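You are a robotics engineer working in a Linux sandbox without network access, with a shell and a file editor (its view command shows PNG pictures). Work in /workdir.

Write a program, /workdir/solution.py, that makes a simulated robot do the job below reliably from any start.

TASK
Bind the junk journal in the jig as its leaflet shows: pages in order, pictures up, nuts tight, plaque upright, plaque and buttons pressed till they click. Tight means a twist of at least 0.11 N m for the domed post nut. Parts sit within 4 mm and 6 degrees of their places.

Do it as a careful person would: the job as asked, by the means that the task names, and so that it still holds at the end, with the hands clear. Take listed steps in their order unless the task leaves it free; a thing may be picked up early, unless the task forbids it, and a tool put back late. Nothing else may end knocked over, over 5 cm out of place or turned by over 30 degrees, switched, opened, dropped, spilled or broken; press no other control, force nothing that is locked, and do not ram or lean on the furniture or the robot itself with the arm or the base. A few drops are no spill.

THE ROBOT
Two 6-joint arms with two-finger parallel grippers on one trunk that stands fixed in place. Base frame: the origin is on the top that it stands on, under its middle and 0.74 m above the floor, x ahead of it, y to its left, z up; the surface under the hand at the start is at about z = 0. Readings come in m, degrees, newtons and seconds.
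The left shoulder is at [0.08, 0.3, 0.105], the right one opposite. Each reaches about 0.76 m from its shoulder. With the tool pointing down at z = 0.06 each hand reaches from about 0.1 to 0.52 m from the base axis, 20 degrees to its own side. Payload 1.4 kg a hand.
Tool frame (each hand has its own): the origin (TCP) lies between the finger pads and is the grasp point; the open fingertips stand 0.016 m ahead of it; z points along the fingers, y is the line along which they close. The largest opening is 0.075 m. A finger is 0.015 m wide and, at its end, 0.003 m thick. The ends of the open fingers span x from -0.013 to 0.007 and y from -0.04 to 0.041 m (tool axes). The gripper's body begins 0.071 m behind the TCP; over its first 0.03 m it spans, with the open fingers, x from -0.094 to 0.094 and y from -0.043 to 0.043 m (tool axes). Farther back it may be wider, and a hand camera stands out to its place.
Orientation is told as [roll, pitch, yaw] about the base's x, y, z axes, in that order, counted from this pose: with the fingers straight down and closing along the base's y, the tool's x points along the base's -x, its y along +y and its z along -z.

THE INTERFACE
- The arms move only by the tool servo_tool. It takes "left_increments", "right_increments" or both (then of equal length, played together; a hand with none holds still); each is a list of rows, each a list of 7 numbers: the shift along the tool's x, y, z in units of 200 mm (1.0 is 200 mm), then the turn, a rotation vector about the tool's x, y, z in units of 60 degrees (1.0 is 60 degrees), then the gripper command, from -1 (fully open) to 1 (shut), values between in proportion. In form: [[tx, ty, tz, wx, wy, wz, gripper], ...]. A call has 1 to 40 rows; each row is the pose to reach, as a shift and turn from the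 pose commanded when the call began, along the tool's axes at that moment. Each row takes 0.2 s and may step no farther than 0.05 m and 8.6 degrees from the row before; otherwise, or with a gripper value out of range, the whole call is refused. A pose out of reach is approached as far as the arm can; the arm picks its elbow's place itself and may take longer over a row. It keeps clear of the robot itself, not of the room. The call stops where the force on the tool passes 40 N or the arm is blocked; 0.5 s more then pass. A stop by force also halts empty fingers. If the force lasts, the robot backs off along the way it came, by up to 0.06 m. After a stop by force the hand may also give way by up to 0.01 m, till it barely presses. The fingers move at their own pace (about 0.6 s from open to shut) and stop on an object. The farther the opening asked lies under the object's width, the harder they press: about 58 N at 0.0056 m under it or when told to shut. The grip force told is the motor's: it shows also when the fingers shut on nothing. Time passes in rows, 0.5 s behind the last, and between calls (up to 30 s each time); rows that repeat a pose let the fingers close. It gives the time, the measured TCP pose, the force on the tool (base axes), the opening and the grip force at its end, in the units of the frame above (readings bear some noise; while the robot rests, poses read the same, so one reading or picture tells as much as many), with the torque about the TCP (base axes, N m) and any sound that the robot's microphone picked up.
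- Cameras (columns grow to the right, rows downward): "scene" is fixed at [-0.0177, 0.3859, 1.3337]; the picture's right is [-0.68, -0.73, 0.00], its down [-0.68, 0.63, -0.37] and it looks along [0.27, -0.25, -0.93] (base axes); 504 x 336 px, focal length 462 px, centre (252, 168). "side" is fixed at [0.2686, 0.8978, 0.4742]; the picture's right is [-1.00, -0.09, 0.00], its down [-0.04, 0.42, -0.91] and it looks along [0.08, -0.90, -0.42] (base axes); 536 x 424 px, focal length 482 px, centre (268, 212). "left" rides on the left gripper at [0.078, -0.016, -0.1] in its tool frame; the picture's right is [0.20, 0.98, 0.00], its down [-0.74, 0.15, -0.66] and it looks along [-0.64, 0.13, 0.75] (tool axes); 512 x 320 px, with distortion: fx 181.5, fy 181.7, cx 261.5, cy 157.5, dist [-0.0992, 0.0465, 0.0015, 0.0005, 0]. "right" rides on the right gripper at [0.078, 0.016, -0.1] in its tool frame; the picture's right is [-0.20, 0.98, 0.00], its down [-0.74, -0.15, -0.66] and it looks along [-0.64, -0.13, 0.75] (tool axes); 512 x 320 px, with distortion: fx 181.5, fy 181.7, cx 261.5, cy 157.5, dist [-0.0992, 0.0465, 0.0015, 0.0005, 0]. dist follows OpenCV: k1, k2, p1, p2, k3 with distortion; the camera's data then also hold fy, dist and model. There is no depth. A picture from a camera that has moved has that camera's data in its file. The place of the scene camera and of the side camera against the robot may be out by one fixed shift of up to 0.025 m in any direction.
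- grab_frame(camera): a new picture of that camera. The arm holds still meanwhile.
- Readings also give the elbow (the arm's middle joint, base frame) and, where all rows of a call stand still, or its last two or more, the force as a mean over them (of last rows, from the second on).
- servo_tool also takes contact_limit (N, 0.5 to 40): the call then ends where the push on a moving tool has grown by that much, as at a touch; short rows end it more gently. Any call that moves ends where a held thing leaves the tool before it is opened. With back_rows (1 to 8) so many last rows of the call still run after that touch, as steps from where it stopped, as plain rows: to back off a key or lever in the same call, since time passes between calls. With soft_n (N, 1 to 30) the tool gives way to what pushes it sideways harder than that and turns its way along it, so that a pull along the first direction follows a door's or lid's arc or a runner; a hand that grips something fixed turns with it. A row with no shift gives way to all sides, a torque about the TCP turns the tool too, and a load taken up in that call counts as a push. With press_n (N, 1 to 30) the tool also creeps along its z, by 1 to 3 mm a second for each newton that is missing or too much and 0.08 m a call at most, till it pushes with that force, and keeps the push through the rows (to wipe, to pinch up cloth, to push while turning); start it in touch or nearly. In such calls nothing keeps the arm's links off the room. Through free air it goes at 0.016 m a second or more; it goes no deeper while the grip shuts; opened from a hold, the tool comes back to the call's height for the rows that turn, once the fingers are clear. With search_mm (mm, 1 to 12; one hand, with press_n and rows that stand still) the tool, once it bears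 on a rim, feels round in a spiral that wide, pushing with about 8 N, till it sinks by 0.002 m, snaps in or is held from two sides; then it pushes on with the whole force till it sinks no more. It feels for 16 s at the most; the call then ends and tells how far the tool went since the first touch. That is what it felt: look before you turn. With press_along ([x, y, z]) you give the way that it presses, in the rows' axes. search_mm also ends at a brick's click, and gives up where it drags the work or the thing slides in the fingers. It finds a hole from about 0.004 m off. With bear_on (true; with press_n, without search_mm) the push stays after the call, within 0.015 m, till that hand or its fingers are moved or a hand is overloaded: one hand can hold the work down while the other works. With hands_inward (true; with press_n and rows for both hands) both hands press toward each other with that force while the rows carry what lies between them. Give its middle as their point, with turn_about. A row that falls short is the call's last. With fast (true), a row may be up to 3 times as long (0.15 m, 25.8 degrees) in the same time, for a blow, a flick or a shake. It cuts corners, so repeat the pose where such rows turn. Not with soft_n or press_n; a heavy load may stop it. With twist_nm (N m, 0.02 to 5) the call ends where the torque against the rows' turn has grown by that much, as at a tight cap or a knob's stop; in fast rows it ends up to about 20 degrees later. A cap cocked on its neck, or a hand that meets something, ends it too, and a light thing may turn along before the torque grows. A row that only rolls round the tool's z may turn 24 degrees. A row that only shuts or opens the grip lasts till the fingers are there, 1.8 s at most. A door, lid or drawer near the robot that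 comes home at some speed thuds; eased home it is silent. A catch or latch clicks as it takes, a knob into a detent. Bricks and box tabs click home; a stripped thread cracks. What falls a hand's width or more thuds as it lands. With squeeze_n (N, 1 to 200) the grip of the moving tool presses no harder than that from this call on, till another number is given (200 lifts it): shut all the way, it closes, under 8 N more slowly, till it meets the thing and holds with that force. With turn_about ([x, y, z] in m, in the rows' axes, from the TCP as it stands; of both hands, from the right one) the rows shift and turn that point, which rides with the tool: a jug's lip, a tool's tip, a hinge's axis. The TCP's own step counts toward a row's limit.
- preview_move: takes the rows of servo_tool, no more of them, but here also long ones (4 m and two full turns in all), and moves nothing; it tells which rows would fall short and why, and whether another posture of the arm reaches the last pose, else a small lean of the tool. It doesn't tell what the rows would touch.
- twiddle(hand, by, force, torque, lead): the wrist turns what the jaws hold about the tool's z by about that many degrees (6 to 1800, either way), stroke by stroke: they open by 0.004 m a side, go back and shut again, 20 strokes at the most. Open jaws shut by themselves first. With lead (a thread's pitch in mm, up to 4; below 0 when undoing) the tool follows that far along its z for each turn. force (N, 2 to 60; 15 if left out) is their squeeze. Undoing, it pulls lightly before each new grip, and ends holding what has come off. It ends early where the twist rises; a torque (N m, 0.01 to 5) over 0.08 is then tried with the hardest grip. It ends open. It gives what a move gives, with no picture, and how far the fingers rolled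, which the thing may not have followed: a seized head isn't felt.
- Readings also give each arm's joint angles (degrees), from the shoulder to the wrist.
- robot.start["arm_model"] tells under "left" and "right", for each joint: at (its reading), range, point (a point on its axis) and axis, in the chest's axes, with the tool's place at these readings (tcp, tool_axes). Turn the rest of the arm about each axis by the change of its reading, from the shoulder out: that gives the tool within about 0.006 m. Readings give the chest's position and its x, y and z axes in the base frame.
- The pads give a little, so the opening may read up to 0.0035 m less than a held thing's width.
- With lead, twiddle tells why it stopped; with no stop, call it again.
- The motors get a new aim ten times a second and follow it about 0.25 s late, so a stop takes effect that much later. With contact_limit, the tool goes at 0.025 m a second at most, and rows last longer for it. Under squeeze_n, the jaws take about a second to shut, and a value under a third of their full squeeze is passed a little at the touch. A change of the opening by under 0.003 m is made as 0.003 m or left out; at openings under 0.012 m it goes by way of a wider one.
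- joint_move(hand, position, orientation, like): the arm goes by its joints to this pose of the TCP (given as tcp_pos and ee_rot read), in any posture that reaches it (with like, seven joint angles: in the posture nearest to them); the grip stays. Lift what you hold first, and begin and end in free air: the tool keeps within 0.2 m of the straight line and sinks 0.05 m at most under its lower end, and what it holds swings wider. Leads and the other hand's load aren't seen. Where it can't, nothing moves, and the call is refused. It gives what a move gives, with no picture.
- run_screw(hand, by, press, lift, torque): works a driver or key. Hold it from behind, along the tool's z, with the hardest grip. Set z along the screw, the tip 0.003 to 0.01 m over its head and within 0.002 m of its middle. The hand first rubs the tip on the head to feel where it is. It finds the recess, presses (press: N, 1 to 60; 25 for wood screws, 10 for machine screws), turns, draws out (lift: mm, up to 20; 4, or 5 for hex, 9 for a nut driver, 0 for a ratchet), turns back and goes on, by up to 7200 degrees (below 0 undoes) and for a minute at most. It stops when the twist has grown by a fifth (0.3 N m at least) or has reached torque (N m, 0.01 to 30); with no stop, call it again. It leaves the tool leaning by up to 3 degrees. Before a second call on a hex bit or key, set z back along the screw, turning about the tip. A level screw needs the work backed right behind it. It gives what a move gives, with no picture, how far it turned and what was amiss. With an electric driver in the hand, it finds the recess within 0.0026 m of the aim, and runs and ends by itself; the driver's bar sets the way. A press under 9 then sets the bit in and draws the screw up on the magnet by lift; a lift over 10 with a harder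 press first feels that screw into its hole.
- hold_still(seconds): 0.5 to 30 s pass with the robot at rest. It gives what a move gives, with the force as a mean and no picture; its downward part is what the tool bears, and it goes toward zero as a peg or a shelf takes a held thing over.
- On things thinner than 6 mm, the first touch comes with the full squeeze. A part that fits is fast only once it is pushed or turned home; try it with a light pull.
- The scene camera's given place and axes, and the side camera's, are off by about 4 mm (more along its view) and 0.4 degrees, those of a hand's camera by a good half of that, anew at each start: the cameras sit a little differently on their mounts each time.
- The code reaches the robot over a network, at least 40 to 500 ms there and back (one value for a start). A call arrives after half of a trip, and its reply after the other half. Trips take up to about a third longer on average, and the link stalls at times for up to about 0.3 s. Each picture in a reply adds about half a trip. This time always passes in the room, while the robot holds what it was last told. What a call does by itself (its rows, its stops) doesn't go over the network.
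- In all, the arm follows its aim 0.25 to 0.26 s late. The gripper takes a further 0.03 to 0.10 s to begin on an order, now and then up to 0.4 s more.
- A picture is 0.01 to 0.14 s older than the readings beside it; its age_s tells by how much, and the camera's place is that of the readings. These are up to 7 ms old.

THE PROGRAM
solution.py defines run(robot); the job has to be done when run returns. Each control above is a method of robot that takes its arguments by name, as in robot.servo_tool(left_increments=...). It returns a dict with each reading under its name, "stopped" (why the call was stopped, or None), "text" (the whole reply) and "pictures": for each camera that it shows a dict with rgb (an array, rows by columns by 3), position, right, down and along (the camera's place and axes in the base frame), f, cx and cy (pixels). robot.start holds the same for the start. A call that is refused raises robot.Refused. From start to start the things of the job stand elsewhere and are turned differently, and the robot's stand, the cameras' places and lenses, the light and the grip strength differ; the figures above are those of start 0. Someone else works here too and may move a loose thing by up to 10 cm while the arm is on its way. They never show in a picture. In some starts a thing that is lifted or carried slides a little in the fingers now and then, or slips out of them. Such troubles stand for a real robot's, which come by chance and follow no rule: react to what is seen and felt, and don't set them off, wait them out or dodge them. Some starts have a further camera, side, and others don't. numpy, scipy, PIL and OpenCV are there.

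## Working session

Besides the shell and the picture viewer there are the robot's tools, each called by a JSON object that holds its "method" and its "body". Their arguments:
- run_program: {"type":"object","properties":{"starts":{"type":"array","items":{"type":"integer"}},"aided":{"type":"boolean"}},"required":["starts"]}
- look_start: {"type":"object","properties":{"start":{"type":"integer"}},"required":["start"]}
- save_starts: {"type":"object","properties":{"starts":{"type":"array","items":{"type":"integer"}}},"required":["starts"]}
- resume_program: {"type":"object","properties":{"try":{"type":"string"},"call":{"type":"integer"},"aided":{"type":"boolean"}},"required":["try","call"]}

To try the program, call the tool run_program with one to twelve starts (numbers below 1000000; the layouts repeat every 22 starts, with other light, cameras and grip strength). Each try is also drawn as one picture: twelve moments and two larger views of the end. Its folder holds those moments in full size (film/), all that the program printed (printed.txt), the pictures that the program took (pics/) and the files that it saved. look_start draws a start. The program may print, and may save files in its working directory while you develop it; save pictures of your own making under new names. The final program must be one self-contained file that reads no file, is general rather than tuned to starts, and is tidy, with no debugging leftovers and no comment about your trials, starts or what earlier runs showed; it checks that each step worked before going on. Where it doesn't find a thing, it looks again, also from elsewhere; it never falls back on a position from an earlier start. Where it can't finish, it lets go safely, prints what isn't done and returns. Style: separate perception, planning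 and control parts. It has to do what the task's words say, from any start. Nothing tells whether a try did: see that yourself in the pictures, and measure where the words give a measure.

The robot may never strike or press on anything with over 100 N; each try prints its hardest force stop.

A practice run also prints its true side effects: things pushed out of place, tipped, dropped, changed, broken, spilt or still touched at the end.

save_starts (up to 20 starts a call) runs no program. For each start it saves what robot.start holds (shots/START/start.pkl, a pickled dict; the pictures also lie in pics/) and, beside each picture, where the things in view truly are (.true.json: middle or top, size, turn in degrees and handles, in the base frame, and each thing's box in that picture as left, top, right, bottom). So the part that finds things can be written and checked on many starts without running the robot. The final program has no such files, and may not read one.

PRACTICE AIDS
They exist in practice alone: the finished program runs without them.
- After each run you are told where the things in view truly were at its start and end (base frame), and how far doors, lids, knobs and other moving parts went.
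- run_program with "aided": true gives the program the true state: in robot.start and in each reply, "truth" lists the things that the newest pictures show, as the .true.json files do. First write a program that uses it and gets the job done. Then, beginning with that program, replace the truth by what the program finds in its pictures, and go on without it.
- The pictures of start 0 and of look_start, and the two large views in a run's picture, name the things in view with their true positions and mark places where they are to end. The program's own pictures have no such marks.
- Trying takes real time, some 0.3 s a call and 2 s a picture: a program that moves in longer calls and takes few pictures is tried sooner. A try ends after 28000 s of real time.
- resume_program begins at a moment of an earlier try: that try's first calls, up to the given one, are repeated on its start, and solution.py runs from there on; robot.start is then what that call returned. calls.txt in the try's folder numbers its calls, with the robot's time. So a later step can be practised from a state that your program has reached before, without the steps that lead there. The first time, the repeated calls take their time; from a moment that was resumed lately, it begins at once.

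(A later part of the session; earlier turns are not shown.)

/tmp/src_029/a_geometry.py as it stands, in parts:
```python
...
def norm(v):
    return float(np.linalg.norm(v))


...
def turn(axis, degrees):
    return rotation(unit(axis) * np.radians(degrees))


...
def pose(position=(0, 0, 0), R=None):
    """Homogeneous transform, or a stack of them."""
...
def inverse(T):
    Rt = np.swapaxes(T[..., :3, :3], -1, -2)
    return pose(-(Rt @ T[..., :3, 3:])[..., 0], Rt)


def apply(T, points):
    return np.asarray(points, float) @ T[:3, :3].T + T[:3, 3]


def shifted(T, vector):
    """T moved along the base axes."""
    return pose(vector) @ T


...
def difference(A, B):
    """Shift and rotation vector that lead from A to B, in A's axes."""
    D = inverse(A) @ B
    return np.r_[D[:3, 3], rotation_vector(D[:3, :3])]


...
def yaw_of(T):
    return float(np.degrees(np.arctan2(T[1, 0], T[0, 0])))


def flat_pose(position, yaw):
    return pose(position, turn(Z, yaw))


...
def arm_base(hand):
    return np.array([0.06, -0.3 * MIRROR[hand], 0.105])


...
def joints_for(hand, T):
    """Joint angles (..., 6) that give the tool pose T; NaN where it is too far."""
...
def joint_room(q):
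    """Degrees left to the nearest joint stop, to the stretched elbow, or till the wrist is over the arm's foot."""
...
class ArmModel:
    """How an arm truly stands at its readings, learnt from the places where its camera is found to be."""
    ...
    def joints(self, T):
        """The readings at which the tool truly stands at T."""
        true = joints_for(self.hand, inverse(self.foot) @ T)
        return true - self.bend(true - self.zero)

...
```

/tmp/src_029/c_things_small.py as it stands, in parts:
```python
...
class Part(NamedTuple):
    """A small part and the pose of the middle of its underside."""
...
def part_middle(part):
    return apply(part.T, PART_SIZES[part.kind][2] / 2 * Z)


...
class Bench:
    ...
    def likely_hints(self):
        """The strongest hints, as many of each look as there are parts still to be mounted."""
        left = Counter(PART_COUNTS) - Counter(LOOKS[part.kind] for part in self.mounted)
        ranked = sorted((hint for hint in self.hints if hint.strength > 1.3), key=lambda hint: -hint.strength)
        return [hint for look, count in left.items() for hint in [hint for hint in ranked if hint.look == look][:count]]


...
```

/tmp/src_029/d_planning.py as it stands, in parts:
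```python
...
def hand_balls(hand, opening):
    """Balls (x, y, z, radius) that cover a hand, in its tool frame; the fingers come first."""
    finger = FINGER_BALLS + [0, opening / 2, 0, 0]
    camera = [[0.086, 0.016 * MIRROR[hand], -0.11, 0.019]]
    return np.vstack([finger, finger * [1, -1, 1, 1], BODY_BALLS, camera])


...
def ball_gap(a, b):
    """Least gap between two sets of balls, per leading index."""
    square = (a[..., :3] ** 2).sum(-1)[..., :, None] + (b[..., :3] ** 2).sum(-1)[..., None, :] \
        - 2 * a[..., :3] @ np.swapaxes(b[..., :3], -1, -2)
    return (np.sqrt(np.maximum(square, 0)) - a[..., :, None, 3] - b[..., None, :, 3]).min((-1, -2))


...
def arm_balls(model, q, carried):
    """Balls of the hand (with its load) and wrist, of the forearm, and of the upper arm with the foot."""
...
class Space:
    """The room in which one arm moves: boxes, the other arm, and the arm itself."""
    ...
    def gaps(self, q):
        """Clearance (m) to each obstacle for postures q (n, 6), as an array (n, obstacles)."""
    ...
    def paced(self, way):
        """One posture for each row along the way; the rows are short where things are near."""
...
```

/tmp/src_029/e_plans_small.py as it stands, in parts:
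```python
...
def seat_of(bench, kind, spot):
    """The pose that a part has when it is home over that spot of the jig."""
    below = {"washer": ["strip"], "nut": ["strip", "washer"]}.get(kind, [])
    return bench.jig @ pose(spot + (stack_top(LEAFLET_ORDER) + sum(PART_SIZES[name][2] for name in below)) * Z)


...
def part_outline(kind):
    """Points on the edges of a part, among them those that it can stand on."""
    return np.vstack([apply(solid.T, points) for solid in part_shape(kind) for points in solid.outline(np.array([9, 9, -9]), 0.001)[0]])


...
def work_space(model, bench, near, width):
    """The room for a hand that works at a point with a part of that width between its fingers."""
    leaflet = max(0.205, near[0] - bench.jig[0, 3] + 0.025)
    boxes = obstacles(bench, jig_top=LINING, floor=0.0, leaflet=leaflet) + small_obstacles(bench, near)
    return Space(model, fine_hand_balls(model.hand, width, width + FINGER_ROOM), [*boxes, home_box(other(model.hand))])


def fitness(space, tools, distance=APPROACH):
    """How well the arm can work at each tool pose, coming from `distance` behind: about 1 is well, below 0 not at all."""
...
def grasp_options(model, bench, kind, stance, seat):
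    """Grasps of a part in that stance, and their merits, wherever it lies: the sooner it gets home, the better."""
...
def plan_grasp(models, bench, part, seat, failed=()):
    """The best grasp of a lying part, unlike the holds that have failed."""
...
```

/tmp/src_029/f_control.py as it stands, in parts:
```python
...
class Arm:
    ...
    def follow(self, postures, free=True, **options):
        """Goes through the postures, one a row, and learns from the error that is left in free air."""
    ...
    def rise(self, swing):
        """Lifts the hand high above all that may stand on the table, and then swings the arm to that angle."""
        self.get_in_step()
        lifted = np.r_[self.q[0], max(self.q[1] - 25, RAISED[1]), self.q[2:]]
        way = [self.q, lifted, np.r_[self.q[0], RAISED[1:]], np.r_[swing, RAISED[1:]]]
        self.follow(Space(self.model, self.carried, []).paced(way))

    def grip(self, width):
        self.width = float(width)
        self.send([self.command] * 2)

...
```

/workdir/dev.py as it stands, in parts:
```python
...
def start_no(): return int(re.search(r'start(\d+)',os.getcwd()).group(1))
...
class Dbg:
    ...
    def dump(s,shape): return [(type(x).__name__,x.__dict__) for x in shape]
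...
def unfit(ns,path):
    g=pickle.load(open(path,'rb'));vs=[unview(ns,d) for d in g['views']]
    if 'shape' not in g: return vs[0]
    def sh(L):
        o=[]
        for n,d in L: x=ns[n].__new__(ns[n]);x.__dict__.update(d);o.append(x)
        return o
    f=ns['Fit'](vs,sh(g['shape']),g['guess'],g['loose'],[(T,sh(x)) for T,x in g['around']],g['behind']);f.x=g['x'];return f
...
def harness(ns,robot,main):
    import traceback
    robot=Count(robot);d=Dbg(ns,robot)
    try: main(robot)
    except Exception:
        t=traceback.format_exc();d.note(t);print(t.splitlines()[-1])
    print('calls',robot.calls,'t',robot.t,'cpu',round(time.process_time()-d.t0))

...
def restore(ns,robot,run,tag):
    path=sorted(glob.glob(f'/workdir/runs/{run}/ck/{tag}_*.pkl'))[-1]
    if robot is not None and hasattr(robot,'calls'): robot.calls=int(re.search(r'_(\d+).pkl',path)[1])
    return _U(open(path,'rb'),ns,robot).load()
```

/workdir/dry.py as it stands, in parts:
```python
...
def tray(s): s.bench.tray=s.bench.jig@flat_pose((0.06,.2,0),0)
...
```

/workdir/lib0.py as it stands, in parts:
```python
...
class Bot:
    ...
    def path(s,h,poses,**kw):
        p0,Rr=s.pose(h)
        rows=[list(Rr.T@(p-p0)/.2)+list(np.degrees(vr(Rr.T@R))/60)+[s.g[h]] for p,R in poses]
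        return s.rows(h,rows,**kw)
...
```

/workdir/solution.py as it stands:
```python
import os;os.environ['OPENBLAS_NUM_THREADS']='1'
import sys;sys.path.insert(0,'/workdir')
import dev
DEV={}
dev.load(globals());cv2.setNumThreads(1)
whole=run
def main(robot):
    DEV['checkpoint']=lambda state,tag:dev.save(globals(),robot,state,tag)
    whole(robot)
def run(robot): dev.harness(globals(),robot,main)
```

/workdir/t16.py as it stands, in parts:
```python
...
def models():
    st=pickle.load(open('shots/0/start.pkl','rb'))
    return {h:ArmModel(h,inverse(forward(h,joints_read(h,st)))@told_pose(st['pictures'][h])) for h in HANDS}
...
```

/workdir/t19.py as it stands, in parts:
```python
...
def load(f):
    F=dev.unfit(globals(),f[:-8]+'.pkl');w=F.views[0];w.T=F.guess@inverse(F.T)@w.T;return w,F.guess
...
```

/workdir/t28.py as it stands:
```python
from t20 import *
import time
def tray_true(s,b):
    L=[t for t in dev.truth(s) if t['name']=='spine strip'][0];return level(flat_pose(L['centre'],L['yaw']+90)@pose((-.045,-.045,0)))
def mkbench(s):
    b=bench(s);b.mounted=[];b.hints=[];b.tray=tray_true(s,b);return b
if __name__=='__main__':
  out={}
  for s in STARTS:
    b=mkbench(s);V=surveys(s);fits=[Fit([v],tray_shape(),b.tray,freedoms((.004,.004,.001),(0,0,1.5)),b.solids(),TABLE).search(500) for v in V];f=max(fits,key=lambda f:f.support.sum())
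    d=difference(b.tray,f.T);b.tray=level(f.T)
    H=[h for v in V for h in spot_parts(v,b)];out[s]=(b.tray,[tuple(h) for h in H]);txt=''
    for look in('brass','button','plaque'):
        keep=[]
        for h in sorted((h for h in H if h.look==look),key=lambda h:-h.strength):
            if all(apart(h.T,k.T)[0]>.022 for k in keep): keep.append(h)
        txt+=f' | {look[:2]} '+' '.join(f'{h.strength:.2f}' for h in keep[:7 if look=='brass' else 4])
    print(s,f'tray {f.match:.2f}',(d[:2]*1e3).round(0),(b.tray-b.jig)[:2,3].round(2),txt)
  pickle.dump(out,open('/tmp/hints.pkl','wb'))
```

```bash
cd /workdir; cat dev.py; cat t32.py; ls runs/029_start61/ck
```

```text
"""development helpers (not part of the final program)"""
import os,re,pickle,json,time,glob
import numpy as np
np.set_printoptions(precision=4,suppress=True,linewidth=170)
def load(ns,*parts):
    for f in sorted(glob.glob('/workdir/src/*.py')):
        if not parts or os.path.basename(f)[0] in parts: exec(compile(open(f).read(),f,'exec'),ns)
def start_no(): return int(re.search(r'start(\d+)',os.getcwd()).group(1))
JIG={0:(.315,.135),1:(.245,.05),2:(.355,.15),3:(.335,.15),4:(.285,.095),5:(.33,.165),6:(.335,-.275),7:(.30,-.275),8:(.31,.16),9:(.345,.145),10:(.275,.10),11:(.29,.17),12:(.27,.085),13:(.325,.03),14:(.325,-.17),15:(.28,-.255),16:(.34,.05),17:(.315,.145),18:(.29,.135),19:(.33,.04),20:(.275,.085),21:(.29,.15)}
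def truth(s): return json.load(open(f'/workdir/shots/{28 if s%22==6 else s%22}/pics/000_scene.true.json'))['things']
def draw(fit,scale=3,crop=True,pad=15,vi=0):
    import cv2
    v=fit.views[vi];im=cv2.resize(np.clip(v.rgb,0,255).astype(np.uint8)[...,::-1],None,fx=scale,fy=scale,interpolation=cv2.INTER_CUBIC).copy()
    k=0;UV=None
    for e in fit.edges:
        s=fit.support[k:k+len(e)] if len(fit.offsets) else np.zeros(len(e));k+=len(e)
        if e.view is not v: continue
        T=fit.T;UV=v.project(e.local@T[:3,:3].T+T[:3,3])
        for (u,w),q in zip(UV,s): cv2.circle(im,(int((u+.5)*scale),int((w+.5)*scale)),1,(0,255,0) if q>.3 else (0,0,255),-1)
    if crop and UV is not None:
        a=np.maximum(UV.min(0)-pad,0)*scale;b=(UV.max(0)+pad)*scale;im=im[int(a[1]):int(b[1]),int(a[0]):int(b[0])]
    return im
def sheet(ims,out,cols=4,size=(400,300),labels=None):
    import cv2
    rows=-(-len(ims)//cols);M=np.zeros((rows*size[1],cols*size[0],3),np.uint8)
    for k,im in enumerate(ims):
        if im is None or not im.size: continue
        s=min(size[0]/im.shape[1],size[1]/im.shape[0]);im=cv2.resize(im,(max(1,int(im.shape[1]*s)),max(1,int(im.shape[0]*s))),interpolation=cv2.INTER_AREA if s<1 else cv2.INTER_CUBIC)
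        y,x=k//cols*size[1],k%cols*size[0];M[y:y+im.shape[0],x:x+im.shape[1]]=im
        if labels:
            for c,t in(((0,0,0),3),((0,255,255),1)): cv2.putText(M,str(labels[k]),(x+2,y+13),0,.45,c,t)
    cv2.imwrite(out,M)
class Rec:
    """records all calls and replies"""
    def __init__(s,robot): s.r=robot;s.start=robot.start;s.Refused=robot.Refused;s.log=[('start',{},robot.start)]
    def __getattr__(s,n):
        def f(**k):
            r=getattr(s.r,n)(**k);s.log.append((n,k,r));return r
        return f
    def save(s): pickle.dump(s.log,open('rec.pkl','wb'))

class Dbg:
    """debug hooks: log file, drawn fits, call counting"""
    def __init__(s,ns,robot=None):
        s.ns=ns;s.n=0;s.t0=time.process_time();s.f=open('log.txt','a');s.robot=robot;os.makedirs('f',exist_ok=True)
        ns.update(note=s.note,show=s.show,show_view=s.show_view)
    def note(s,*a):
        r=s.robot
        print(f'[{getattr(r,"calls",0)} {getattr(r,"t",0):.0f}s c{time.process_time()-s.t0:.0f}]',*[f'{x:.3f}' if isinstance(x,float) else (np.round(x,4) if isinstance(x,np.ndarray) else x) for x in a],file=s.f,flush=True)
    def show(s,fit,tag,*a):
        import cv2
        s.n+=1;d=s.ns['difference'](fit.guess,fit.T)
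        s.note(f'#{s.n} {tag} match {fit.match:.2f}/{len(fit.offsets)} d',(d[:3]*1e3).round(1),np.degrees(d[3:]).round(1),*[x.round(1) if isinstance(x,np.ndarray) else x for x in a])
        cv2.imwrite(f'f/{s.n:03d}_{tag}.jpg',draw(fit,2,False),[1,88])
        if s.ns['DEV'].get('keep',1):
            g=dict(fit.__dict__);g['views']=[s.slim(v) for v in fit.views];g['edges']=[];g['shape']=s.dump(fit.shape);g['around']=[(T,s.dump(x)) for T,x in fit.around]
            pickle.dump(g,open(f'f/{s.n:03d}.pkl','wb'))
    def dump(s,shape): return [(type(x).__name__,x.__dict__) for x in shape]
    def slim(s,v):
        d=dict(v.__dict__);d['rgb']=v.rgb.astype(np.uint8);d.pop('tones');d['robot_depth']=v.robot_depth.astype(np.float16);return d
    def show_view(s,v,tag,*a):
        import cv2
        s.n+=1;s.note(f'#{s.n} {tag}',*a);cv2.imwrite(f'f/{s.n:03d}_{tag}.jpg',v.rgb[...,::-1].astype(np.uint8),[1,92])
        if s.ns['DEV'].get('keep',1): pickle.dump(dict(views=[s.slim(v)]),open(f'f/{s.n:03d}.pkl','wb'))
def unview(ns,d):
    import cv2
    v=ns['View'].__new__(ns['View']);v.__dict__.update(d);v.rgb=v.rgb.astype(np.float32);v.tones=ns['tones'](cv2.GaussianBlur(v.rgb,(0,0),.6));v.robot_depth=v.robot_depth.astype(float);return v
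def unfit(ns,path):
    g=pickle.load(open(path,'rb'));vs=[unview(ns,d) for d in g['views']]
    if 'shape' not in g: return vs[0]
    def sh(L):
        o=[]
        for n,d in L: x=ns[n].__new__(ns[n]);x.__dict__.update(d);o.append(x)
        return o
    f=ns['Fit'](vs,sh(g['shape']),g['guess'],g['loose'],[(T,sh(x)) for T,x in g['around']],g['behind']);f.x=g['x'];return f
class Count:
    """counts calls and logs the replies' remarks"""
    def __init__(s,robot): s.r=robot;s.start=robot.start;s.Refused=robot.Refused;s.calls=0;s.t=0;s.f=open('replies.txt','a');s.last=robot.start
    def __getattr__(s,n):
        def f(**k):
            r=getattr(s.r,n)(**k);s.calls+=1;s.t=r.get('time_s',s.t);s.last=r
            if n!='grab_frame':
                h=k.get('hand') or ('left' if 'left_increments' in k else 'right')
                odd=[l for l in r['text'].splitlines() if not re.match(r'(left|right|chest|time)[_ ][a-z_ \']+:',l)]
                print(s.calls,n,h,{a:(len(b) if a.endswith('ments') else b) for a,b in k.items()},'t',s.t,'stop',r['stopped'],'p',r[h+'_tcp_pos'],'F',r[h+'_wrist_force'],'M',r[h+'_wrist_torque'],'o',r[h+'_opening'],r[h+'_gripper_force'],odd,file=s.f,flush=True)
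            return r
        return f
def harness(ns,robot,main):
    import traceback
    robot=Count(robot);d=Dbg(ns,robot)
    try: main(robot)
    except Exception:
        t=traceback.format_exc();d.note(t);print(t.splitlines()[-1])
    print('calls',robot.calls,'t',robot.t,'cpu',round(time.process_time()-d.t0))

# ---- checkpoints: the program's state at a call, for resume_program
import io
class _P(pickle.Pickler):
    def __init__(s,f,ns,robot): super().__init__(f);s.ns=ns;s.robot=robot
    def persistent_id(s,o):
        if o is s.robot: return ('robot',)
        if isinstance(o,type) and s.ns.get(o.__name__) is o and not o.__module__.startswith(('scipy','numpy')): return ('class',o.__name__)
class _U(pickle.Unpickler):
    def __init__(s,f,ns,robot): super().__init__(f);s.ns=ns;s.robot=robot
    def persistent_load(s,p): return s.robot if p[0]=='robot' else s.ns[p[1]]
def save(ns,robot,state,tag):
    os.makedirs('ck',exist_ok=True)
    last=robot.last
    with open(f'ck/{tag}_{robot.calls}.pkl','wb') as f: _P(f,ns,robot).dump(state)
    ns['note']('checkpoint',tag,robot.calls)
def restore(ns,robot,run,tag):
    path=sorted(glob.glob(f'/workdir/runs/{run}/ck/{tag}_*.pkl'))[-1]
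    if robot is not None and hasattr(robot,'calls'): robot.calls=int(re.search(r'_(\d+).pkl',path)[1])
    return _U(open(path,'rb'),ns,robot).load()
from t24 import *
from t28 import mkbench
import time
O=pickle.load(open('hints_all.pkl','rb'))
def setup(s):
    pl=dev.restore(globals(),None,rundir(s).split('/')[-1],'cal');b=pl.bench;b.mounted=[];b.tray=O[s][0];b.laid=list(LEAFLET_ORDER);b.leans={};b.hints=[]
    for h in sorted((Hint(*h) for h in O[s][1]),key=lambda h:-h.strength):
        if all(apart(h.T,k.T)[0]>.015 for k in b.hints if k.look==h.look): b.hints.append(h)
    return pl,b
def parts_of(s,b):
    P=list(b.tray_parts())
    for look,kind,n in(('brass','nut',2),('plaque','plaque',1),('button','button',2)):
        H=[h for h in b.hints if h.look==look and all(norm((h.T-p.T)[:2,3])>.01 for p in b.tray_parts())][:n]
        for h in H:
            T=resting(b,kind,h.T)
            for d in data:
                if d[0]==s and d[2]=='s' and norm((d[4]-h.T)[:2,3])<.015: T=locate_lying(d[3],b,'nut',h.T).T;break
            P.append(Part(kind,T))
    return P
if __name__=='__main__':
  for s in ([int(a) for a in sys.argv[1:]] or STARTS):
    pl,b=setup(s);M=pl.rig.models;txt=[];t0=time.time()
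    for part,(kind,spot) in zip(parts_of(s,b),PART_ORDER):
        assert kind==part.kind
        seat=seat_of(b,kind,spot);t=f'{kind[0]}:'
        for it in range(4):
            try: g=plan_grasp(M,b,part,seat)
            except Trouble: t+=f'NOGRASP{(part.T-b.jig)[:2,3].round(2)}';break
            tool=part.T@g.hold.T;tip=apply(g.hold.T,.016*Z)
            b.hints=[h for h in b.hints if norm(h.T[:2,3]-part_middle(part)[:2])>.011]
            if g.final: t+=f'{g.hold.hand[0]}{tip[2]*1e3:.0f}'+(f'a{norm(tip[:2])*1e3:.0f}' if norm(tip[:2])>1e-4 else '')+('W' if g.width>.04 else '')+(f'L{np.degrees(np.arcsin(-tool[2,0])):.0f}' if abs(tool[2,0])>.05 else '')+f'({best_seat(M[g.hold.hand],b,kind,seat,g.hold.T,g.width)[1]:.1f})';break
            t+=f'[t{tilt_of(part.T):.0f} {g.hold.hand[0]} lean{np.degrees(np.arcsin(-tool[2,0])):.0f} z{tip[2]*1e3:.0f}'
            try: T=plan_set_down(M,b,part,g,seat)
            except Trouble: t+='NODOWN';break
            t+=f'>t{tilt_of(T):.0f} z{T[2,3]*1e3:.0f} {(T-b.jig)[:2,3].round(2)}]';part=Part(kind,level(T) if tilt_of(T)<45 else T)
        b.mounted.append(Part(kind,seat));txt.append(t)
    print(s,*txt,f'{time.time()-t0:.0f}s')
p0_571.pkl
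p1_592.pkl
p2_611.pkl
p3_633.pkl
p4_714.pkl
s0_41.pkl
s10_513.pkl
s11_569.pkl
s1_90.pkl
s2_145.pkl
s3_199.pkl
s4_250.pkl
s5_294.pkl
s6_346.pkl
s7_388.pkl
s8_427.pkl
s9_470.pkl
```

```bash
cd /workdir; cat > t50.py <<'E'
import sys,dev,time,pickle
DEV={};note=show=show_view=lambda *a:None
dev.load(globals())
def state(run,tag):
    lk=dev.restore(globals(),None,run,tag);return lk.place,lk.bench
if __name__=='__main__':
    pl,b=state('029_start61','p4');M=pl.rig.models
    f=dev.unfit(globals(),'runs/029_start61/f/163.pkl');part=Part('nut',f.T)
    print(part.T.round(3),b.jig[:3,3],b.tray[:3,3],yaw_of(b.tray))
    seat=seat_of(b,'nut',POSTS[1])
    for hand,model in M.items():
        merits,grasps=zip(*grasp_options(model,b,'nut',part.T,seat))
        holds=np.array([g.hold.T for g in grasps]);tools=part.T@holds
        q=model.joints(tools);room=joint_room(q)
        sp=work_space(model,b,part_middle(part),.02)
        print(hand,len(grasps),(room>2).sum(),len(sp.boxes))
        ok=room>2
        G=sp.gaps(q[ok]);fit=fitness(sp,tools[ok])
        o=np.argsort(-G.min(1))[:25]
        for k in o:
            T=tools[ok][k];print('z',T[:3,2].round(2),'x',T[:3,0].round(2),'tip',(apply(holds[ok][k],.016*Z)*1e3).round(1),'q',q[ok][k].round(),'room',room[ok][k].round(),'gap',(G[k].min()*1e3).round(1),G[k].argmin(),'fit',fit[k].round(2))
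        for k,x in enumerate(sp.boxes): print(k,x.T[:3,3].round(3),x.half.round(3))
        break
E
python t50.py
```

```text
[[-0.    -0.008 -1.     0.2  ]
 [ 0.    -1.     0.008  0.319]
 [-1.     0.     0.     0.01 ]
 [ 0.     0.     0.     1.   ]] [0.3256 0.1389 0.    ] [0.3238 0.3071 0.    ] -0.6383969294855039
left 510 216 13
z [-0.47  0.   -0.88] x [-0.88  0.01  0.47] tip [-2.1  0.   7.6] q [ -5.  13. 126.  69.  92.  -3.] room 19.0 gap 0.4 13 fit -1.0
z [-0.47  0.   -0.88] x [-0.88  0.01  0.47] tip [ 0.4 -0.   9. ] q [ -5.  13. 127.  69.  92.  -3.] room 19.0 gap 0.1 13 fit -1.0
z [-0.47  0.   -0.88] x [-0.88  0.01  0.47] tip [ 1.1 -0.   9.3] q [ -5.  13. 127.  68.  92.  -3.] room 20.0 gap -0.0 13 fit -1.0
z [-0.47  0.23 -0.85] x [-0.88 -0.11  0.45] tip [-2.   0.5  7.6] q [  4.  14. 126.  70. 101.  12.] room 18.0 gap -1.4 9 fit -1.0
z [-0.47  0.23 -0.85] x [-0.88 -0.11  0.45] tip [-2.   0.5 10.6] q [  4.  13. 127.  69. 101.  12.] room 19.0 gap -1.4 9 fit -1.0
z [-0.47 -0.22 -0.85] x [-0.88  0.13  0.45] tip [-2.  -0.5  7.6] q [-13.  15. 125.  71.  83. -17.] room 17.0 gap -1.4 9 fit -1.0
z [-0.47 -0.22 -0.85] x [-0.88  0.13  0.45] tip [-2.  -0.5 10.6] q [-13.  15. 125.  71.  83. -17.] room 17.0 gap -1.4 9 fit -1.0
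z [-0.47  0.   -0.88] x [-0.88  0.01  0.47] tip [-2.1  0.  10.6] q [ -5.  12. 127.  69.  92.  -3.] room 19.0 gap -1.5 13 fit -1.0
z [-0.47  0.   -0.88] x [-0.88  0.01  0.47] tip [ 0.4 -0.  12. ] q [ -5.  12. 127.  68.  92.  -3.] room 20.0 gap -1.8 13 fit -1.0
z [-0.47  0.   -0.88] x [-0.88  0.01  0.47] tip [ 1.1 -0.  12.3] q [ -5.  12. 128.  68.  92.  -3.] room 20.0 gap -1.9 13 fit -1.0
z [-0.47  0.   -0.88] x [-0.88  0.01  0.47] tip [ 3.2 -0.  10.4] q [ -5.  13. 127.  68.  92.  -3.] room 20.0 gap -2.0 9 fit -1.0
z [-0.47  0.   -0.88] x [-0.88  0.01  0.47] tip [ 3.2 -0.  13.4] q [ -5.  12. 128.  68.  92.  -3.] room 20.0 gap -2.1 13 fit -1.0
z [-0.47  0.   -0.88] x [-0.88  0.01  0.47] tip [ 5.3 -0.  14.6] q [ -5.  12. 129.  67.  92.  -3.] room 21.0 gap -2.2 13 fit -1.0
z [-0.47 -0.22 -0.85] x [-0.88  0.13  0.45] tip [ 1.   0.3 12.3] q [-13.  15. 126.  70.  83. -17.] room 18.0 gap -2.7 9 fit -1.0
z [-0.47  0.23 -0.85] x [-0.88 -0.11  0.45] tip [ 1.  -0.3 12.3] q [  4.  13. 128.  69. 101.  12.] room 19.0 gap -2.8 9 fit -1.0
z [-0.47  0.23 -0.85] x [-0.88 -0.11  0.45] tip [ 3.1 -0.8 13.4] q [  3.  13. 128.  68. 101.  12.] room 20.0 gap -2.9 9 fit -1.0
z [-0.47 -0.22 -0.85] x [-0.88  0.13  0.45] tip [ 3.1  0.8 13.4] q [-13.  15. 127.  69.  83. -17.] room 19.0 gap -2.9 9 fit -1.0
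z [-0.47 -0.22 -0.85] x [-0.88  0.13  0.45] tip [ 0.4  0.1 12. ] q [-13.  15. 126.  70.  83. -17.] room 18.0 gap -3.0 9 fit -1.0
z [-0.47  0.23 -0.85] x [-0.88 -0.11  0.45] tip [ 0.4 -0.1 12. ] q [  4.  13. 128.  69. 101.  12.] room 19.0 gap -3.1 9 fit -1.0
z [-0.47  0.   -0.88] x [-0.88  0.01  0.47] tip [ 5.3 -0.  11.6] q [ -5.  13. 128.  67.  92.  -3.] room 21.0 gap -3.5 9 fit -1.0
z [-0.47  0.23 -0.85] x [-0.88 -0.11  0.45] tip [ 0.4 -0.1  9. ] q [  4.  14. 127.  69. 101.  12.] room 19.0 gap -3.9 9 fit -1.0
z [-0.47 -0.22 -0.85] x [-0.88  0.13  0.45] tip [0.4 0.1 9. ] q [-13.  15. 125.  70.  83. -17.] room 18.0 gap -3.9 9 fit -1.0
z [-0.47  0.23 -0.85] x [-0.88 -0.11  0.45] tip [ 1.  -0.3  9.3] q [  4.  14. 127.  69. 101.  12.] room 19.0 gap -4.5 9 fit -1.0
z [-0.47 -0.22 -0.85] x [-0.88  0.13  0.45] tip [1.  0.3 9.3] q [-13.  15. 125.  70.  83. -17.] room 18.0 gap -4.5 9 fit -1.0
z [-0.47 -0.22 -0.85] x [-0.88  0.13  0.45] tip [ 3.1  0.8 10.4] q [-13.  15. 126.  70.  83. -17.] room 18.0 gap -4.5 9 fit -1.0
0 [ 0.  0. -1.] [5. 5. 1.]
1 [ 0.    -1.426  0.   ] [5. 1. 5.]
2 [0. 0. 0.] [0.05  0.05  0.065]
3 [-0.1  0.   0.5] [0.133 0.035 0.5  ]
4 [0.669 0.649 0.111] [0.17 0.7  0.05]
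5 [0.376 0.579 0.   ] [0.14  0.085 0.05 ]
6 [0.326 0.919 0.   ] [0.11 0.19 0.1 ]
7 [0.326 0.139 0.   ] [0.081 0.061 0.044]
8 [ 0.302 -0.142 -0.004] [0.147 0.058 0.05 ]
9 [0.324 0.307 0.   ] [0.122 0.077 0.008]
10 [0.326 0.139 0.   ] [0.071 0.051 0.058]
11 [0.06 0.3  0.  ] [0.037 0.1   0.02 ]
12 [ 0.06  -0.3    0.105] [0.13 0.11 0.3 ]
```

```bash
cd /workdir; grep -h "out of reach" runs/02[4-9]*/replies.txt | sed -e 's/.*o [0-9.]* [0-9.-]* //' | cut -c1-330 | sort | uniq -c | sort -rn | head -12; grep -c "out of reach" runs/029*/replies.txt; grep -l preview_move *.py runs/*/solution.py | head
```

```text
      3 ["right hand out of reach, approached as far as the arm can: row 1 (row 1: the arm would meet the robot's body; short by 0.024 m and 5.0 degrees)"]
      2 ["right hand out of reach, approached as far as the arm can: row 1 (row 1: the arm would meet the robot's body; short by 0.027 m and 6.0 degrees)"]
      1 ["right hand out of reach, approached as far as the arm can: row 3 (row 3: the arm would meet the robot's body; short by 0.007 m and 2.0 degrees)"]
      1 ["right hand out of reach, approached as far as the arm can: row 3 (row 3: the arm would meet the robot's body; short by 0.005 m and 1.0 degrees)"]
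      1 ["right hand out of reach, approached as far as the arm can: row 2 (row 2: the arm would meet the robot's body; short by 0.007 m and 2.0 degrees)"]
      1 ["right hand out of reach, approached as far as the arm can: row 2 (row 2: the arm would meet the robot's body; short by 0.006 m and 1.0 degrees)"]
      1 ["right hand out of reach, approached as far as the arm can: row 2 (row 2: the arm would meet the robot's body; short by 0.005 m and 1.0 degrees)"]
      1 ["right hand out of reach, approached as far as the arm can: row 1 (row 1: the arm would meet the robot's body; short by 0.03 m and 6.0 degrees)"]
runs/029_start55/replies.txt:0
runs/029_start56/replies.txt:0
runs/029_start57/replies.txt:0
runs/029_start58/replies.txt:0
runs/029_start59/replies.txt:9
runs/029_start60/replies.txt:0
runs/029_start61/replies.txt:0
runs/029_start62/replies.txt:0
runs/029_start63/replies.txt:0
runs/029_start64/replies.txt:0
runs/029_start65/replies.txt:0
```

```bash
cd /workdir; grep "out of reach" runs/029_start59/replies.txt | cut -c1-260 | head -4; grep -n "^\[88[89]\|^\[89[0-3]" runs/029_start59/log.txt | cut -c1-150; grep -h "out of reach" runs/0[01]*/replies.txt runs/02[0-3]*/replies.txt | sed -e 's/.*o [0-9.]* [0-9.-]* //' -e 's/[0-9]//g' | cut -c1-230 | sort | uniq -c | sort -rn | head
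```

```text
870 servo_tool right {'right_increments': 3} t 2056.4 stop None p [0.2995, -0.2722, 0.0658] F [-0.3, 0.8, 23.1] M [0.01, -0.45, -0.05] o 0.0194 55.8 ["right hand out of reach, approached as far as the arm can: row 2 (row 2: the arm would meet the robot's body;
871 servo_tool right {'right_increments': 6} t 2057.2 stop None p [0.2995, -0.2722, 0.0658] F [0.3, 0.5, 22.5] M [-0.01, -0.46, -0.03] o 0.0194 56.0 ["right hand out of reach, approached as far as the arm can: row 1 (row 1: the arm would meet the robot's body;
872 servo_tool right {'right_increments': 6} t 2058.0 stop None p [0.2995, -0.2722, 0.0658] F [-1.4, 1.1, 22.8] M [-0.03, -0.46, -0.03] o 0.0194 56.0 ["right hand out of reach, approached as far as the arm can: row 1 (row 1: the arm would meet the robot's body
881 servo_tool right {'right_increments': 3} t 2071.6 stop None p [0.2987, -0.2711, 0.0656] F [0.2, 0.5, 23.5] M [-0.01, -0.35, -0.06] o 0.0194 56.1 ["right hand out of reach, approached as far as the arm can: row 2 (row 2: the arm would meet the robot's body;
909:[888 2080s c86] move r 11 q [  9. -20. 134.  39.  94.   9.] err [ 0.    0.23  1.41 -1.22 -0.18  0.04] hd [ 0.9  1.   1.  -1.   1.   1. ] mm [-2.  
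910:[888 2080s c86] rim -0.571 [-1.9, -0.5, 7.0]
911:[889 2083s c86] move r 12 q [  8. -20. 135.  39.  93.   7.] err [-0.02  0.29  0.8  -0.55  0.06  0.06] hd [-1.  1.  1. -1. -1. -1.] mm [-1.7 -0.4 -
912:[889 2083s c86] peck [0. 0. 0.] [ 1.9  0.5 -1.9] [-4.2, -0.2, 7.2]
913:[890 2084s c86] move r 3 q [  8. -20. 135.  39.  93.   7.] err [ 0.19  1.58  2.94  5.91 -0.24  0.41] hd [-0.9  1.   1.   1.  -1.  -1. ] mm [-40.1 
914:[890 2084s c86] pushed 12 [-1.5 -1.1 -2.6] [0.5, 1.4, 14.6] [-0.05, -0.18, -0.05] []
915:[891 2086s c86] move r 3 q [  8. -19. 135.  39.  93.   7.] err [ 0.19  2.62  4.26  9.17 -0.63  0.32] hd [-0.9  1.   1.   1.  -1.  -1. ] mm [-62.4 
916:[891 2086s c86] pushed 19 [-4.9 -2.1 -6.1] [0.0, -0.6, 19.7] [-0.04, -0.31, -0.01] []
917:[892 2087s c86] pushed 26 [-5.1 -2.5 -6.4] [-1.6, -0.3, 22.8] [0.0, -0.4, -0.01] []
918:[893 2087s c86] pushed 32 [-5.1 -2.5 -6.4] [-0.9, 0.2, 22.2] [-0.03, -0.37, -0.06] []
      4 ['right hand out of reach, approached as far as the arm can: row  (row : the arm would meet the other arm; short by . m and . degrees)']
      1 ['right hand out of reach, approached as far as the arm can: row  (row : the arm would meet the other arm; short by . m and . degrees)', 'the left upper arm leant on something, up to  N']
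      1 ['left hand out of reach, approached as far as the arm can: row  (row : the arm would meet the other arm; short by . m and . degrees)']
      1 ['left hand out of reach, approached as far as the arm can: row  (row : joint  at its end ( is at the shoulder); short by . m and . degrees)']
      1 ["right hand out of reach, approached as far as the arm can: row  (row : the arm would meet the robot's body; short by . m and . degrees)"]
      1 ["left hand out of reach, approached as far as the arm can: row  (row : the arm would meet the robot's body; short by . m and . degrees)"]
```

```bash
cd /workdir; cat > t51.py <<'E'
from t50 import *
import glob,os
def runs():
    out={}
    for d in sorted(glob.glob('runs/02[49]_start*')):
        if glob.glob(d+'/ck/p4_*'): out[int(d.split('start')[1])%22]=os.path.basename(d)
    return out
def fixup(pl):
    for m in pl.rig.models.values():
        if not hasattr(m,'pinch_middle'): m.pinch_middle,m.pinch_weight=0.,8.
def free_at(b,kind,T):
    pts=apply(T,part_outline(kind));bl=np.c_[pts,np.full(len(pts),.004)]
    boxes=[Box(b.jig,JIG_SIZE*[.5,.5,1]),Box(b.rack,RACK_SIZE*[.5,.5,1]),Box(b.tray,TRAY_SIZE*[.5,.5,3]),Box(b.jig,(.105,.011,.03))]+[Box(pose(arm_base(h)*[1,1,0]),(.037,.1,.05)) for h in HANDS]+[Box(pose(),(.05,.05,.06))]
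    rel=(T-b.jig)[:3,3]
    return min(x.gap(bl) for x in boxes)>0 and T[0,3]>.03 and rel[0]<.215 and rel[1]<.345
def cases(lay,run,n,rng):
    pl,b=state(run,'p4');fixup(pl)
    H=b.likely_hints()
    for h in H:
        kind={'brass':'nut'}.get(h.look,h.look);got=0
        for _ in range(200):
            d=turn(Z,rng.uniform(0,360))@X*rng.uniform(.05,.1)
            T=flat_pose((h.T[:3,3]+d)*[1,1,0],rng.uniform(0,360))
            if free_at(b,kind,T):
                b.hints=[x for x in H if x is not h];yield pl,b,Part(kind,T);got+=1
                if got==n: break
def seat_for(b,kind): return seat_of(b,kind,{'nut':POSTS[1],'plaque':STUDS[0],'button':STUDS[1]}[kind])
if __name__=='__main__':
    R=runs();print(len(R),sorted(R));bad=[];tot=0
    for lay,run in sorted(R.items()):
        if lay%2!=int(sys.argv[1]): continue
        rng=np.random.default_rng(lay)
        for pl,b,part in cases(lay,run,5,rng):
            tot+=1
            try: g=plan_grasp(pl.rig.models,b,part,seat_for(b,part.kind))
            except Trouble:
                bad.append((lay,run,part.kind,part.T));print(lay,part.kind,part.T[:2,3].round(3),'rel',(part.T-b.jig)[:2,3].round(3),'rack',apply(inverse(b.rack),part.T[:3,3])[:2].round(3),flush=True)
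    print(len(bad),'of',tot);pickle.dump(bad,open(f'/tmp/bad{sys.argv[1]}.pkl','wb'))
E
export OPENBLAS_NUM_THREADS=1; (time python t51.py 0 > /tmp/o0.txt) 2>&1 | grep real & python t51.py 1 > /tmp/o1.txt; wait; cat /tmp/o0.txt /tmp/o1.txt
```

```text
real	3m21.360s
19 [0, 3, 4, 5, 6, 7, 9, 10, 11, 12, 13, 14, 15, 16, 17, 18, 19, 20, 21]
0 plaque [0.119 0.286] rel [-0.199  0.15 ] rack [-0.251  0.402]
0 plaque [0.14  0.303] rel [-0.178  0.168] rack [-0.23  0.42]
6 button [ 0.343 -0.38 ] rel [ 0.026 -0.113] rack [0.15  0.123]
10 button [0.119 0.348] rel [-0.146  0.255] rack [-0.005  0.469]
18 button [ 0.46  -0.052] rel [ 0.131 -0.189] rack [0.158 0.046]
20 button [0.392 0.001] rel [ 0.118 -0.094] rack [0.116 0.134]
6 of 155
19 [0, 3, 4, 5, 6, 7, 9, 10, 11, 12, 13, 14, 15, 16, 17, 18, 19, 20, 21]
3 button [0.144 0.315] rel [-0.188  0.178] rack [-0.039  0.499]
3 plaque [0.403 0.475] rel [0.071 0.338] rack [0.255 0.577]
7 button [ 0.201 -0.214] rel [-0.114  0.05 ] rack [-0.059  0.295]
7 button [ 0.137 -0.256] rel [-0.178  0.008] rack [-0.129  0.264]
7 button [ 0.128 -0.323] rel [-0.187 -0.06 ] rack [-0.149  0.199]
9 plaque [0.138 0.323] rel [-0.191  0.194] rack [-0.334  0.333]
15 plaque [ 0.141 -0.313] rel [-0.191 -0.054] rack [-0.209  0.199]
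17 nut [0.12  0.355] rel [-0.206  0.216] rack [-0.207  0.484]
17 nut [0.116 0.338] rel [-0.21  0.2 ] rack [-0.21   0.468]
21 button [0.217 0.175] rel [-0.107  0.034] rack [-0.013  0.316]
10 of 165
```

```bash
cd /workdir; cat > solution.py <<'E'
import os;os.environ['OPENBLAS_NUM_THREADS']='1'
import sys;sys.path.insert(0,'/workdir')
import dev,pickle
DEV={}
dev.load(globals());cv2.setNumThreads(1)
def main(robot):
    rig=Rig(robot);out=[]
    hand='left' if dev.start_no()==0 else 'right'
    arm=rig.arms[hand];arm.rise(0)
    arm.follow(Space(arm.model,arm.carried,[]).paced([arm.q,PARKED]))
    arm.grip(0.032)
    rng=np.random.default_rng(dev.start_no());model=arm.model
    while len(out)<450:
        r=rng.uniform(.05,.22);a=rng.uniform(-50,50)
        p=arm_base(hand)*[1,1,0]+r*turn(Z,a)@X+rng.uniform(.01,.07)*Z
        R=turn(Z,a)@turn(Y,rng.uniform(-25,55))@turn(X,rng.normal()*15)@turn(Z,rng.uniform(-115,115))@TOOL_DOWN
        T=pose(p,R);q=joints_for(hand,T)
        if joint_room(q)<2: continue
        outer,fore,inner=arm_balls(model,q,hand_balls(hand,.032))
        g=ball_gap(outer,inner)
        if not -.025<g<.03: continue
        via=shifted(T,.06*turn(Z,a)@X+.02*Z)
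        rows=[[*(d[:3]/.2).tolist(),*(np.degrees(d[3:])/60).tolist(),1-2*.032/.075] for d in (difference(arm.command,x) for x in (via,T))]
        try: t=robot.r.preview_move(**{hand+'_increments':rows})['text']
        except robot.Refused as e: t='REFUSED '+str(e)
        out.append((hand,q,g,t))
    pickle.dump(out,open('prev.pkl','wb'))
def run(robot): dev.harness(globals(),robot,main)
E
```

```text
(no output)
```

{"method": "run_program", "body": {"starts": [0,3]}}

```text
start 0: the program ran to its end; ended at 97 s after 454 calls; force stops 0; side effects: none; picture: runs/030_start0/film.png
truly, at the start (base frame, m): blue card page middle [0.396, -0.116, 0.098], turned -90.0 degrees; ledger page middle [0.243, -0.117, 0.074], turned -90.0 degrees; red card page middle [0.472, -0.116, 0.11], turned -90.0 degrees; green card page middle [0.345, -0.116, 0.09], turned -90.0 degrees; ledger page middle [0.268, -0.117, 0.078], turned -90.0 degrees; pink card page middle [0.447, -0.116, 0.106], turned -90.0 degrees; ledger page middle [0.294, -0.117, 0.082], turned -90.0 degrees; yellow card page middle [0.37, -0.116, 0.094], turned -90.0 degrees; purple card page middle [0.421, -0.116, 0.102], turned -90.0 degrees; ledger page middle [0.319, -0.117, 0.086], turned -90.0 degrees; front cover middle [0.496, -0.115, 0.117], turned -90.0 degrees; spine strip middle [0.41, 0.375, 0.018], turned -90.0 degrees; brass washer middle [0.45, 0.295, 0.018], turned 90.0 degrees; brass washer middle [0.405, 0.295, 0.018], turned 90.0 degrees; domed post nut middle [0.438, 0.44, 0.009], turned 126.0 degrees; snap button middle [0.284, 0.063, 0.004], turned -160.0 degrees
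truly, at the end (base frame, m): blue card page middle [0.396, -0.116, 0.098], turned -90.0 degrees; ledger page middle [0.243, -0.117, 0.074], turned -90.0 degrees; red card page middle [0.472, -0.116, 0.11], turned -90.0 degrees; green card page middle [0.345, -0.116, 0.09], turned -90.0 degrees; ledger page middle [0.268, -0.117, 0.078], turned -90.0 degrees; pink card page middle [0.447, -0.116, 0.106], turned -90.0 degrees; ledger page middle [0.294, -0.117, 0.082], turned -90.0 degrees; yellow card page middle [0.37, -0.116, 0.094], turned -90.0 degrees; purple card page middle [0.421, -0.116, 0.102], turned -90.0 degrees; ledger page middle [0.319, -0.117, 0.086], turned -90.0 degrees; front cover middle [0.496, -0.115, 0.117], turned -90.0 degrees; spine strip middle [0.41, 0.375, 0.018], turned -90.0 degrees; brass washer middle [0.45, 0.295, 0.018], turned 90.0 degrees; brass washer middle [0.405, 0.295, 0.018], turned 90.0 degrees; domed post nut middle [0.438, 0.44, 0.009], turned 126.0 degrees; snap button middle [0.284, 0.063, 0.004], turned -160.0 degrees
calls 4 t 7.0 cpu 2

start 3: the program ran to its end; ended at 136 s after 454 calls; force stops 0; side effects: none; picture: runs/030_start3/film.png
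truly, at the start (base frame, m): blue card page middle [0.344, -0.137, 0.098], turned -72.0 degrees; ledger page middle [0.198, -0.184, 0.074], turned -72.0 degrees; red card page middle [0.417, -0.114, 0.11], turned -72.0 degrees; green card page middle [0.296, -0.153, 0.09], turned -72.0 degrees; ledger page middle [0.223, -0.176, 0.078], turned -72.0 degrees; pink card page middle [0.393, -0.122, 0.106], turned -72.0 degrees; ledger page middle [0.247, -0.168, 0.082], turned -72.0 degrees; yellow card page middle [0.32, -0.145, 0.094], turned -72.0 degrees; purple card page middle [0.369, -0.13, 0.102], turned -72.0 degrees; ledger page middle [0.271, -0.161, 0.086], turned -72.0 degrees; front cover middle [0.44, -0.107, 0.117], turned -72.0 degrees; spine strip middle [0.409, 0.343, 0.018], turned -99.0 degrees; brass washer middle [0.436, 0.258, 0.018], turned 81.0 degrees; brass washer middle [0.392, 0.265, 0.018], turned 81.0 degrees; domed post nut middle [0.459, 0.072, 0.009], turned 170.0 degrees; snap button middle [0.162, 0.076, 0.004], turned -50.0 degrees
truly, at the end (base frame, m): blue card page middle [0.344, -0.137, 0.098], turned -72.0 degrees; ledger page middle [0.198, -0.184, 0.074], turned -72.0 degrees; red card page middle [0.417, -0.114, 0.11], turned -72.0 degrees; green card page middle [0.296, -0.153, 0.09], turned -72.0 degrees; ledger page middle [0.223, -0.176, 0.078], turned -72.0 degrees; pink card page middle [0.393, -0.122, 0.106], turned -72.0 degrees; ledger page middle [0.247, -0.168, 0.082], turned -72.0 degrees; yellow card page middle [0.32, -0.145, 0.094], turned -72.0 degrees; purple card page middle [0.369, -0.13, 0.102], turned -72.0 degrees; ledger page middle [0.271, -0.161, 0.086], turned -72.0 degrees; front cover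 middle [0.44, -0.107, 0.117], turned -72.0 degrees; spine strip middle [0.409, 0.343, 0.018], turned -99.0 degrees; brass washer middle [0.436, 0.258, 0.018], turned 81.0 degrees; brass washer middle [0.392, 0.265, 0.018], turned 81.0 degrees; domed post nut middle [0.459, 0.072, 0.009], turned 170.0 degrees; snap button middle [0.162, 0.076, 0.004], turned -50.0 degrees
calls 4 t 6.9 cpu 2
```

```bash
cd /workdir; cat > t52.py <<'E'
from t50 import *
import re
D=sum((pickle.load(open(f'runs/030_start{s}/prev.pkl','rb')) for s in(0,3)),[])
print(Counter(re.sub(r'[0-9.]+','#',d[3])[:260] for d in D).most_common(6))
pl,b=state('029_start61','p4')
M={h:ArmModel(h,m.told_mount) for h,m in pl.rig.models.items()}
body=np.array(["robot's body" in d[3] for d in D]);g=np.array([d[2] for d in D])
for lo in np.arange(-.025,.03,.005):
    k=(g>=lo)&(g<lo+.005);print(round(lo*1e3),k.sum(),body[k].mean().round(2))
# which pair limits
rows=[]
for (h,q,gg,t),bd in zip(D,body):
    outer,fore,inner=arm_balls(M[h],q,hand_balls(h,.032))
    G=np.linalg.norm(outer[:,None,:3]-inner[:,:3],axis=-1)-outer[:,None,3]-inner[:,3]
    i,j=np.unravel_index(G.argmin(),G.shape);rows.append((i,j,gg,bd))
from collections import defaultdict
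S=defaultdict(list)
for i,j,gg,bd in rows: S[i if i>=26 else -1,j].append((gg,bd))
for k,v in sorted(S.items()):
    v=np.array(v)
    if len(v)>8: print(k,len(v),'min free',(v[v[:,1]==0,0].min(initial=1)*1e3).round(1),'max hit',(v[v[:,1]==1,0].max(initial=-1)*1e3).round(1))
E
python t52.py
```

```text
[('every row is in reach', 349), ("left hand would fall short: row # (row #: the arm would meet the robot's body; short by # m and # degrees; no clear posture reaches the last pose from here)", 79), ("right hand would fall short: row # (row #: the arm would meet the robot's body; short by # m and # degrees; no clear posture reaches the last pose from here)", 75), ("left hand would fall short: row # (row #: the arm would meet the robot's body; short by # m and # degrees; no clear posture reaches the last pose from here; it does with the tool turned by [-#, #, #] degrees about the base axes)", 61), ("right hand would fall short: row # (row #: the arm would meet the robot's body; short by # m and # degrees; no clear posture reaches the last pose from here; it does with the tool turned by [-#, #, #] degrees about the base axes)", 46), ("right hand would fall short: row # (row #: the arm would meet the robot's body; short by # m and # degrees; no clear posture reaches the last pose from here; it does with the tool turned by [-#, #, -#] degrees about the base axes)", 40)]
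-25 55 0.98
-20 74 0.96
-15 68 0.96
-10 73 0.89
-5 91 0.8
0 99 0.69
5 93 0.37
10 92 0.11
15 88 0.09
20 78 0.06
25 89 0.0
(-1, np.int64(0)) 181 min free -4.2 max hit 20.0
(-1, np.int64(6)) 76 min free -6.6 max hit 24.9
(-1, np.int64(7)) 41 min free -10.3 max hit 24.6
(np.int64(28), np.int64(0)) 17 min free 8.4 max hit 5.7
(np.int64(29), np.int64(0)) 14 min free 16.7 max hit 5.9
(np.int64(30), np.int64(0)) 61 min free 6.6 max hit 16.8
(np.int64(31), np.int64(0)) 70 min free 6.4 max hit 13.0
(np.int64(38), np.int64(0)) 16 min free 5.8 max hit 4.2
(np.int64(39), np.int64(0)) 98 min free 2.3 max hit 12.6
(np.int64(39), np.int64(1)) 149 min free 0.6 max hit 17.5
(np.int64(39), np.int64(2)) 135 min free -20.2 max hit 21.2
(np.int64(39), np.int64(3)) 30 min free -5.1 max hit -1000.0
```

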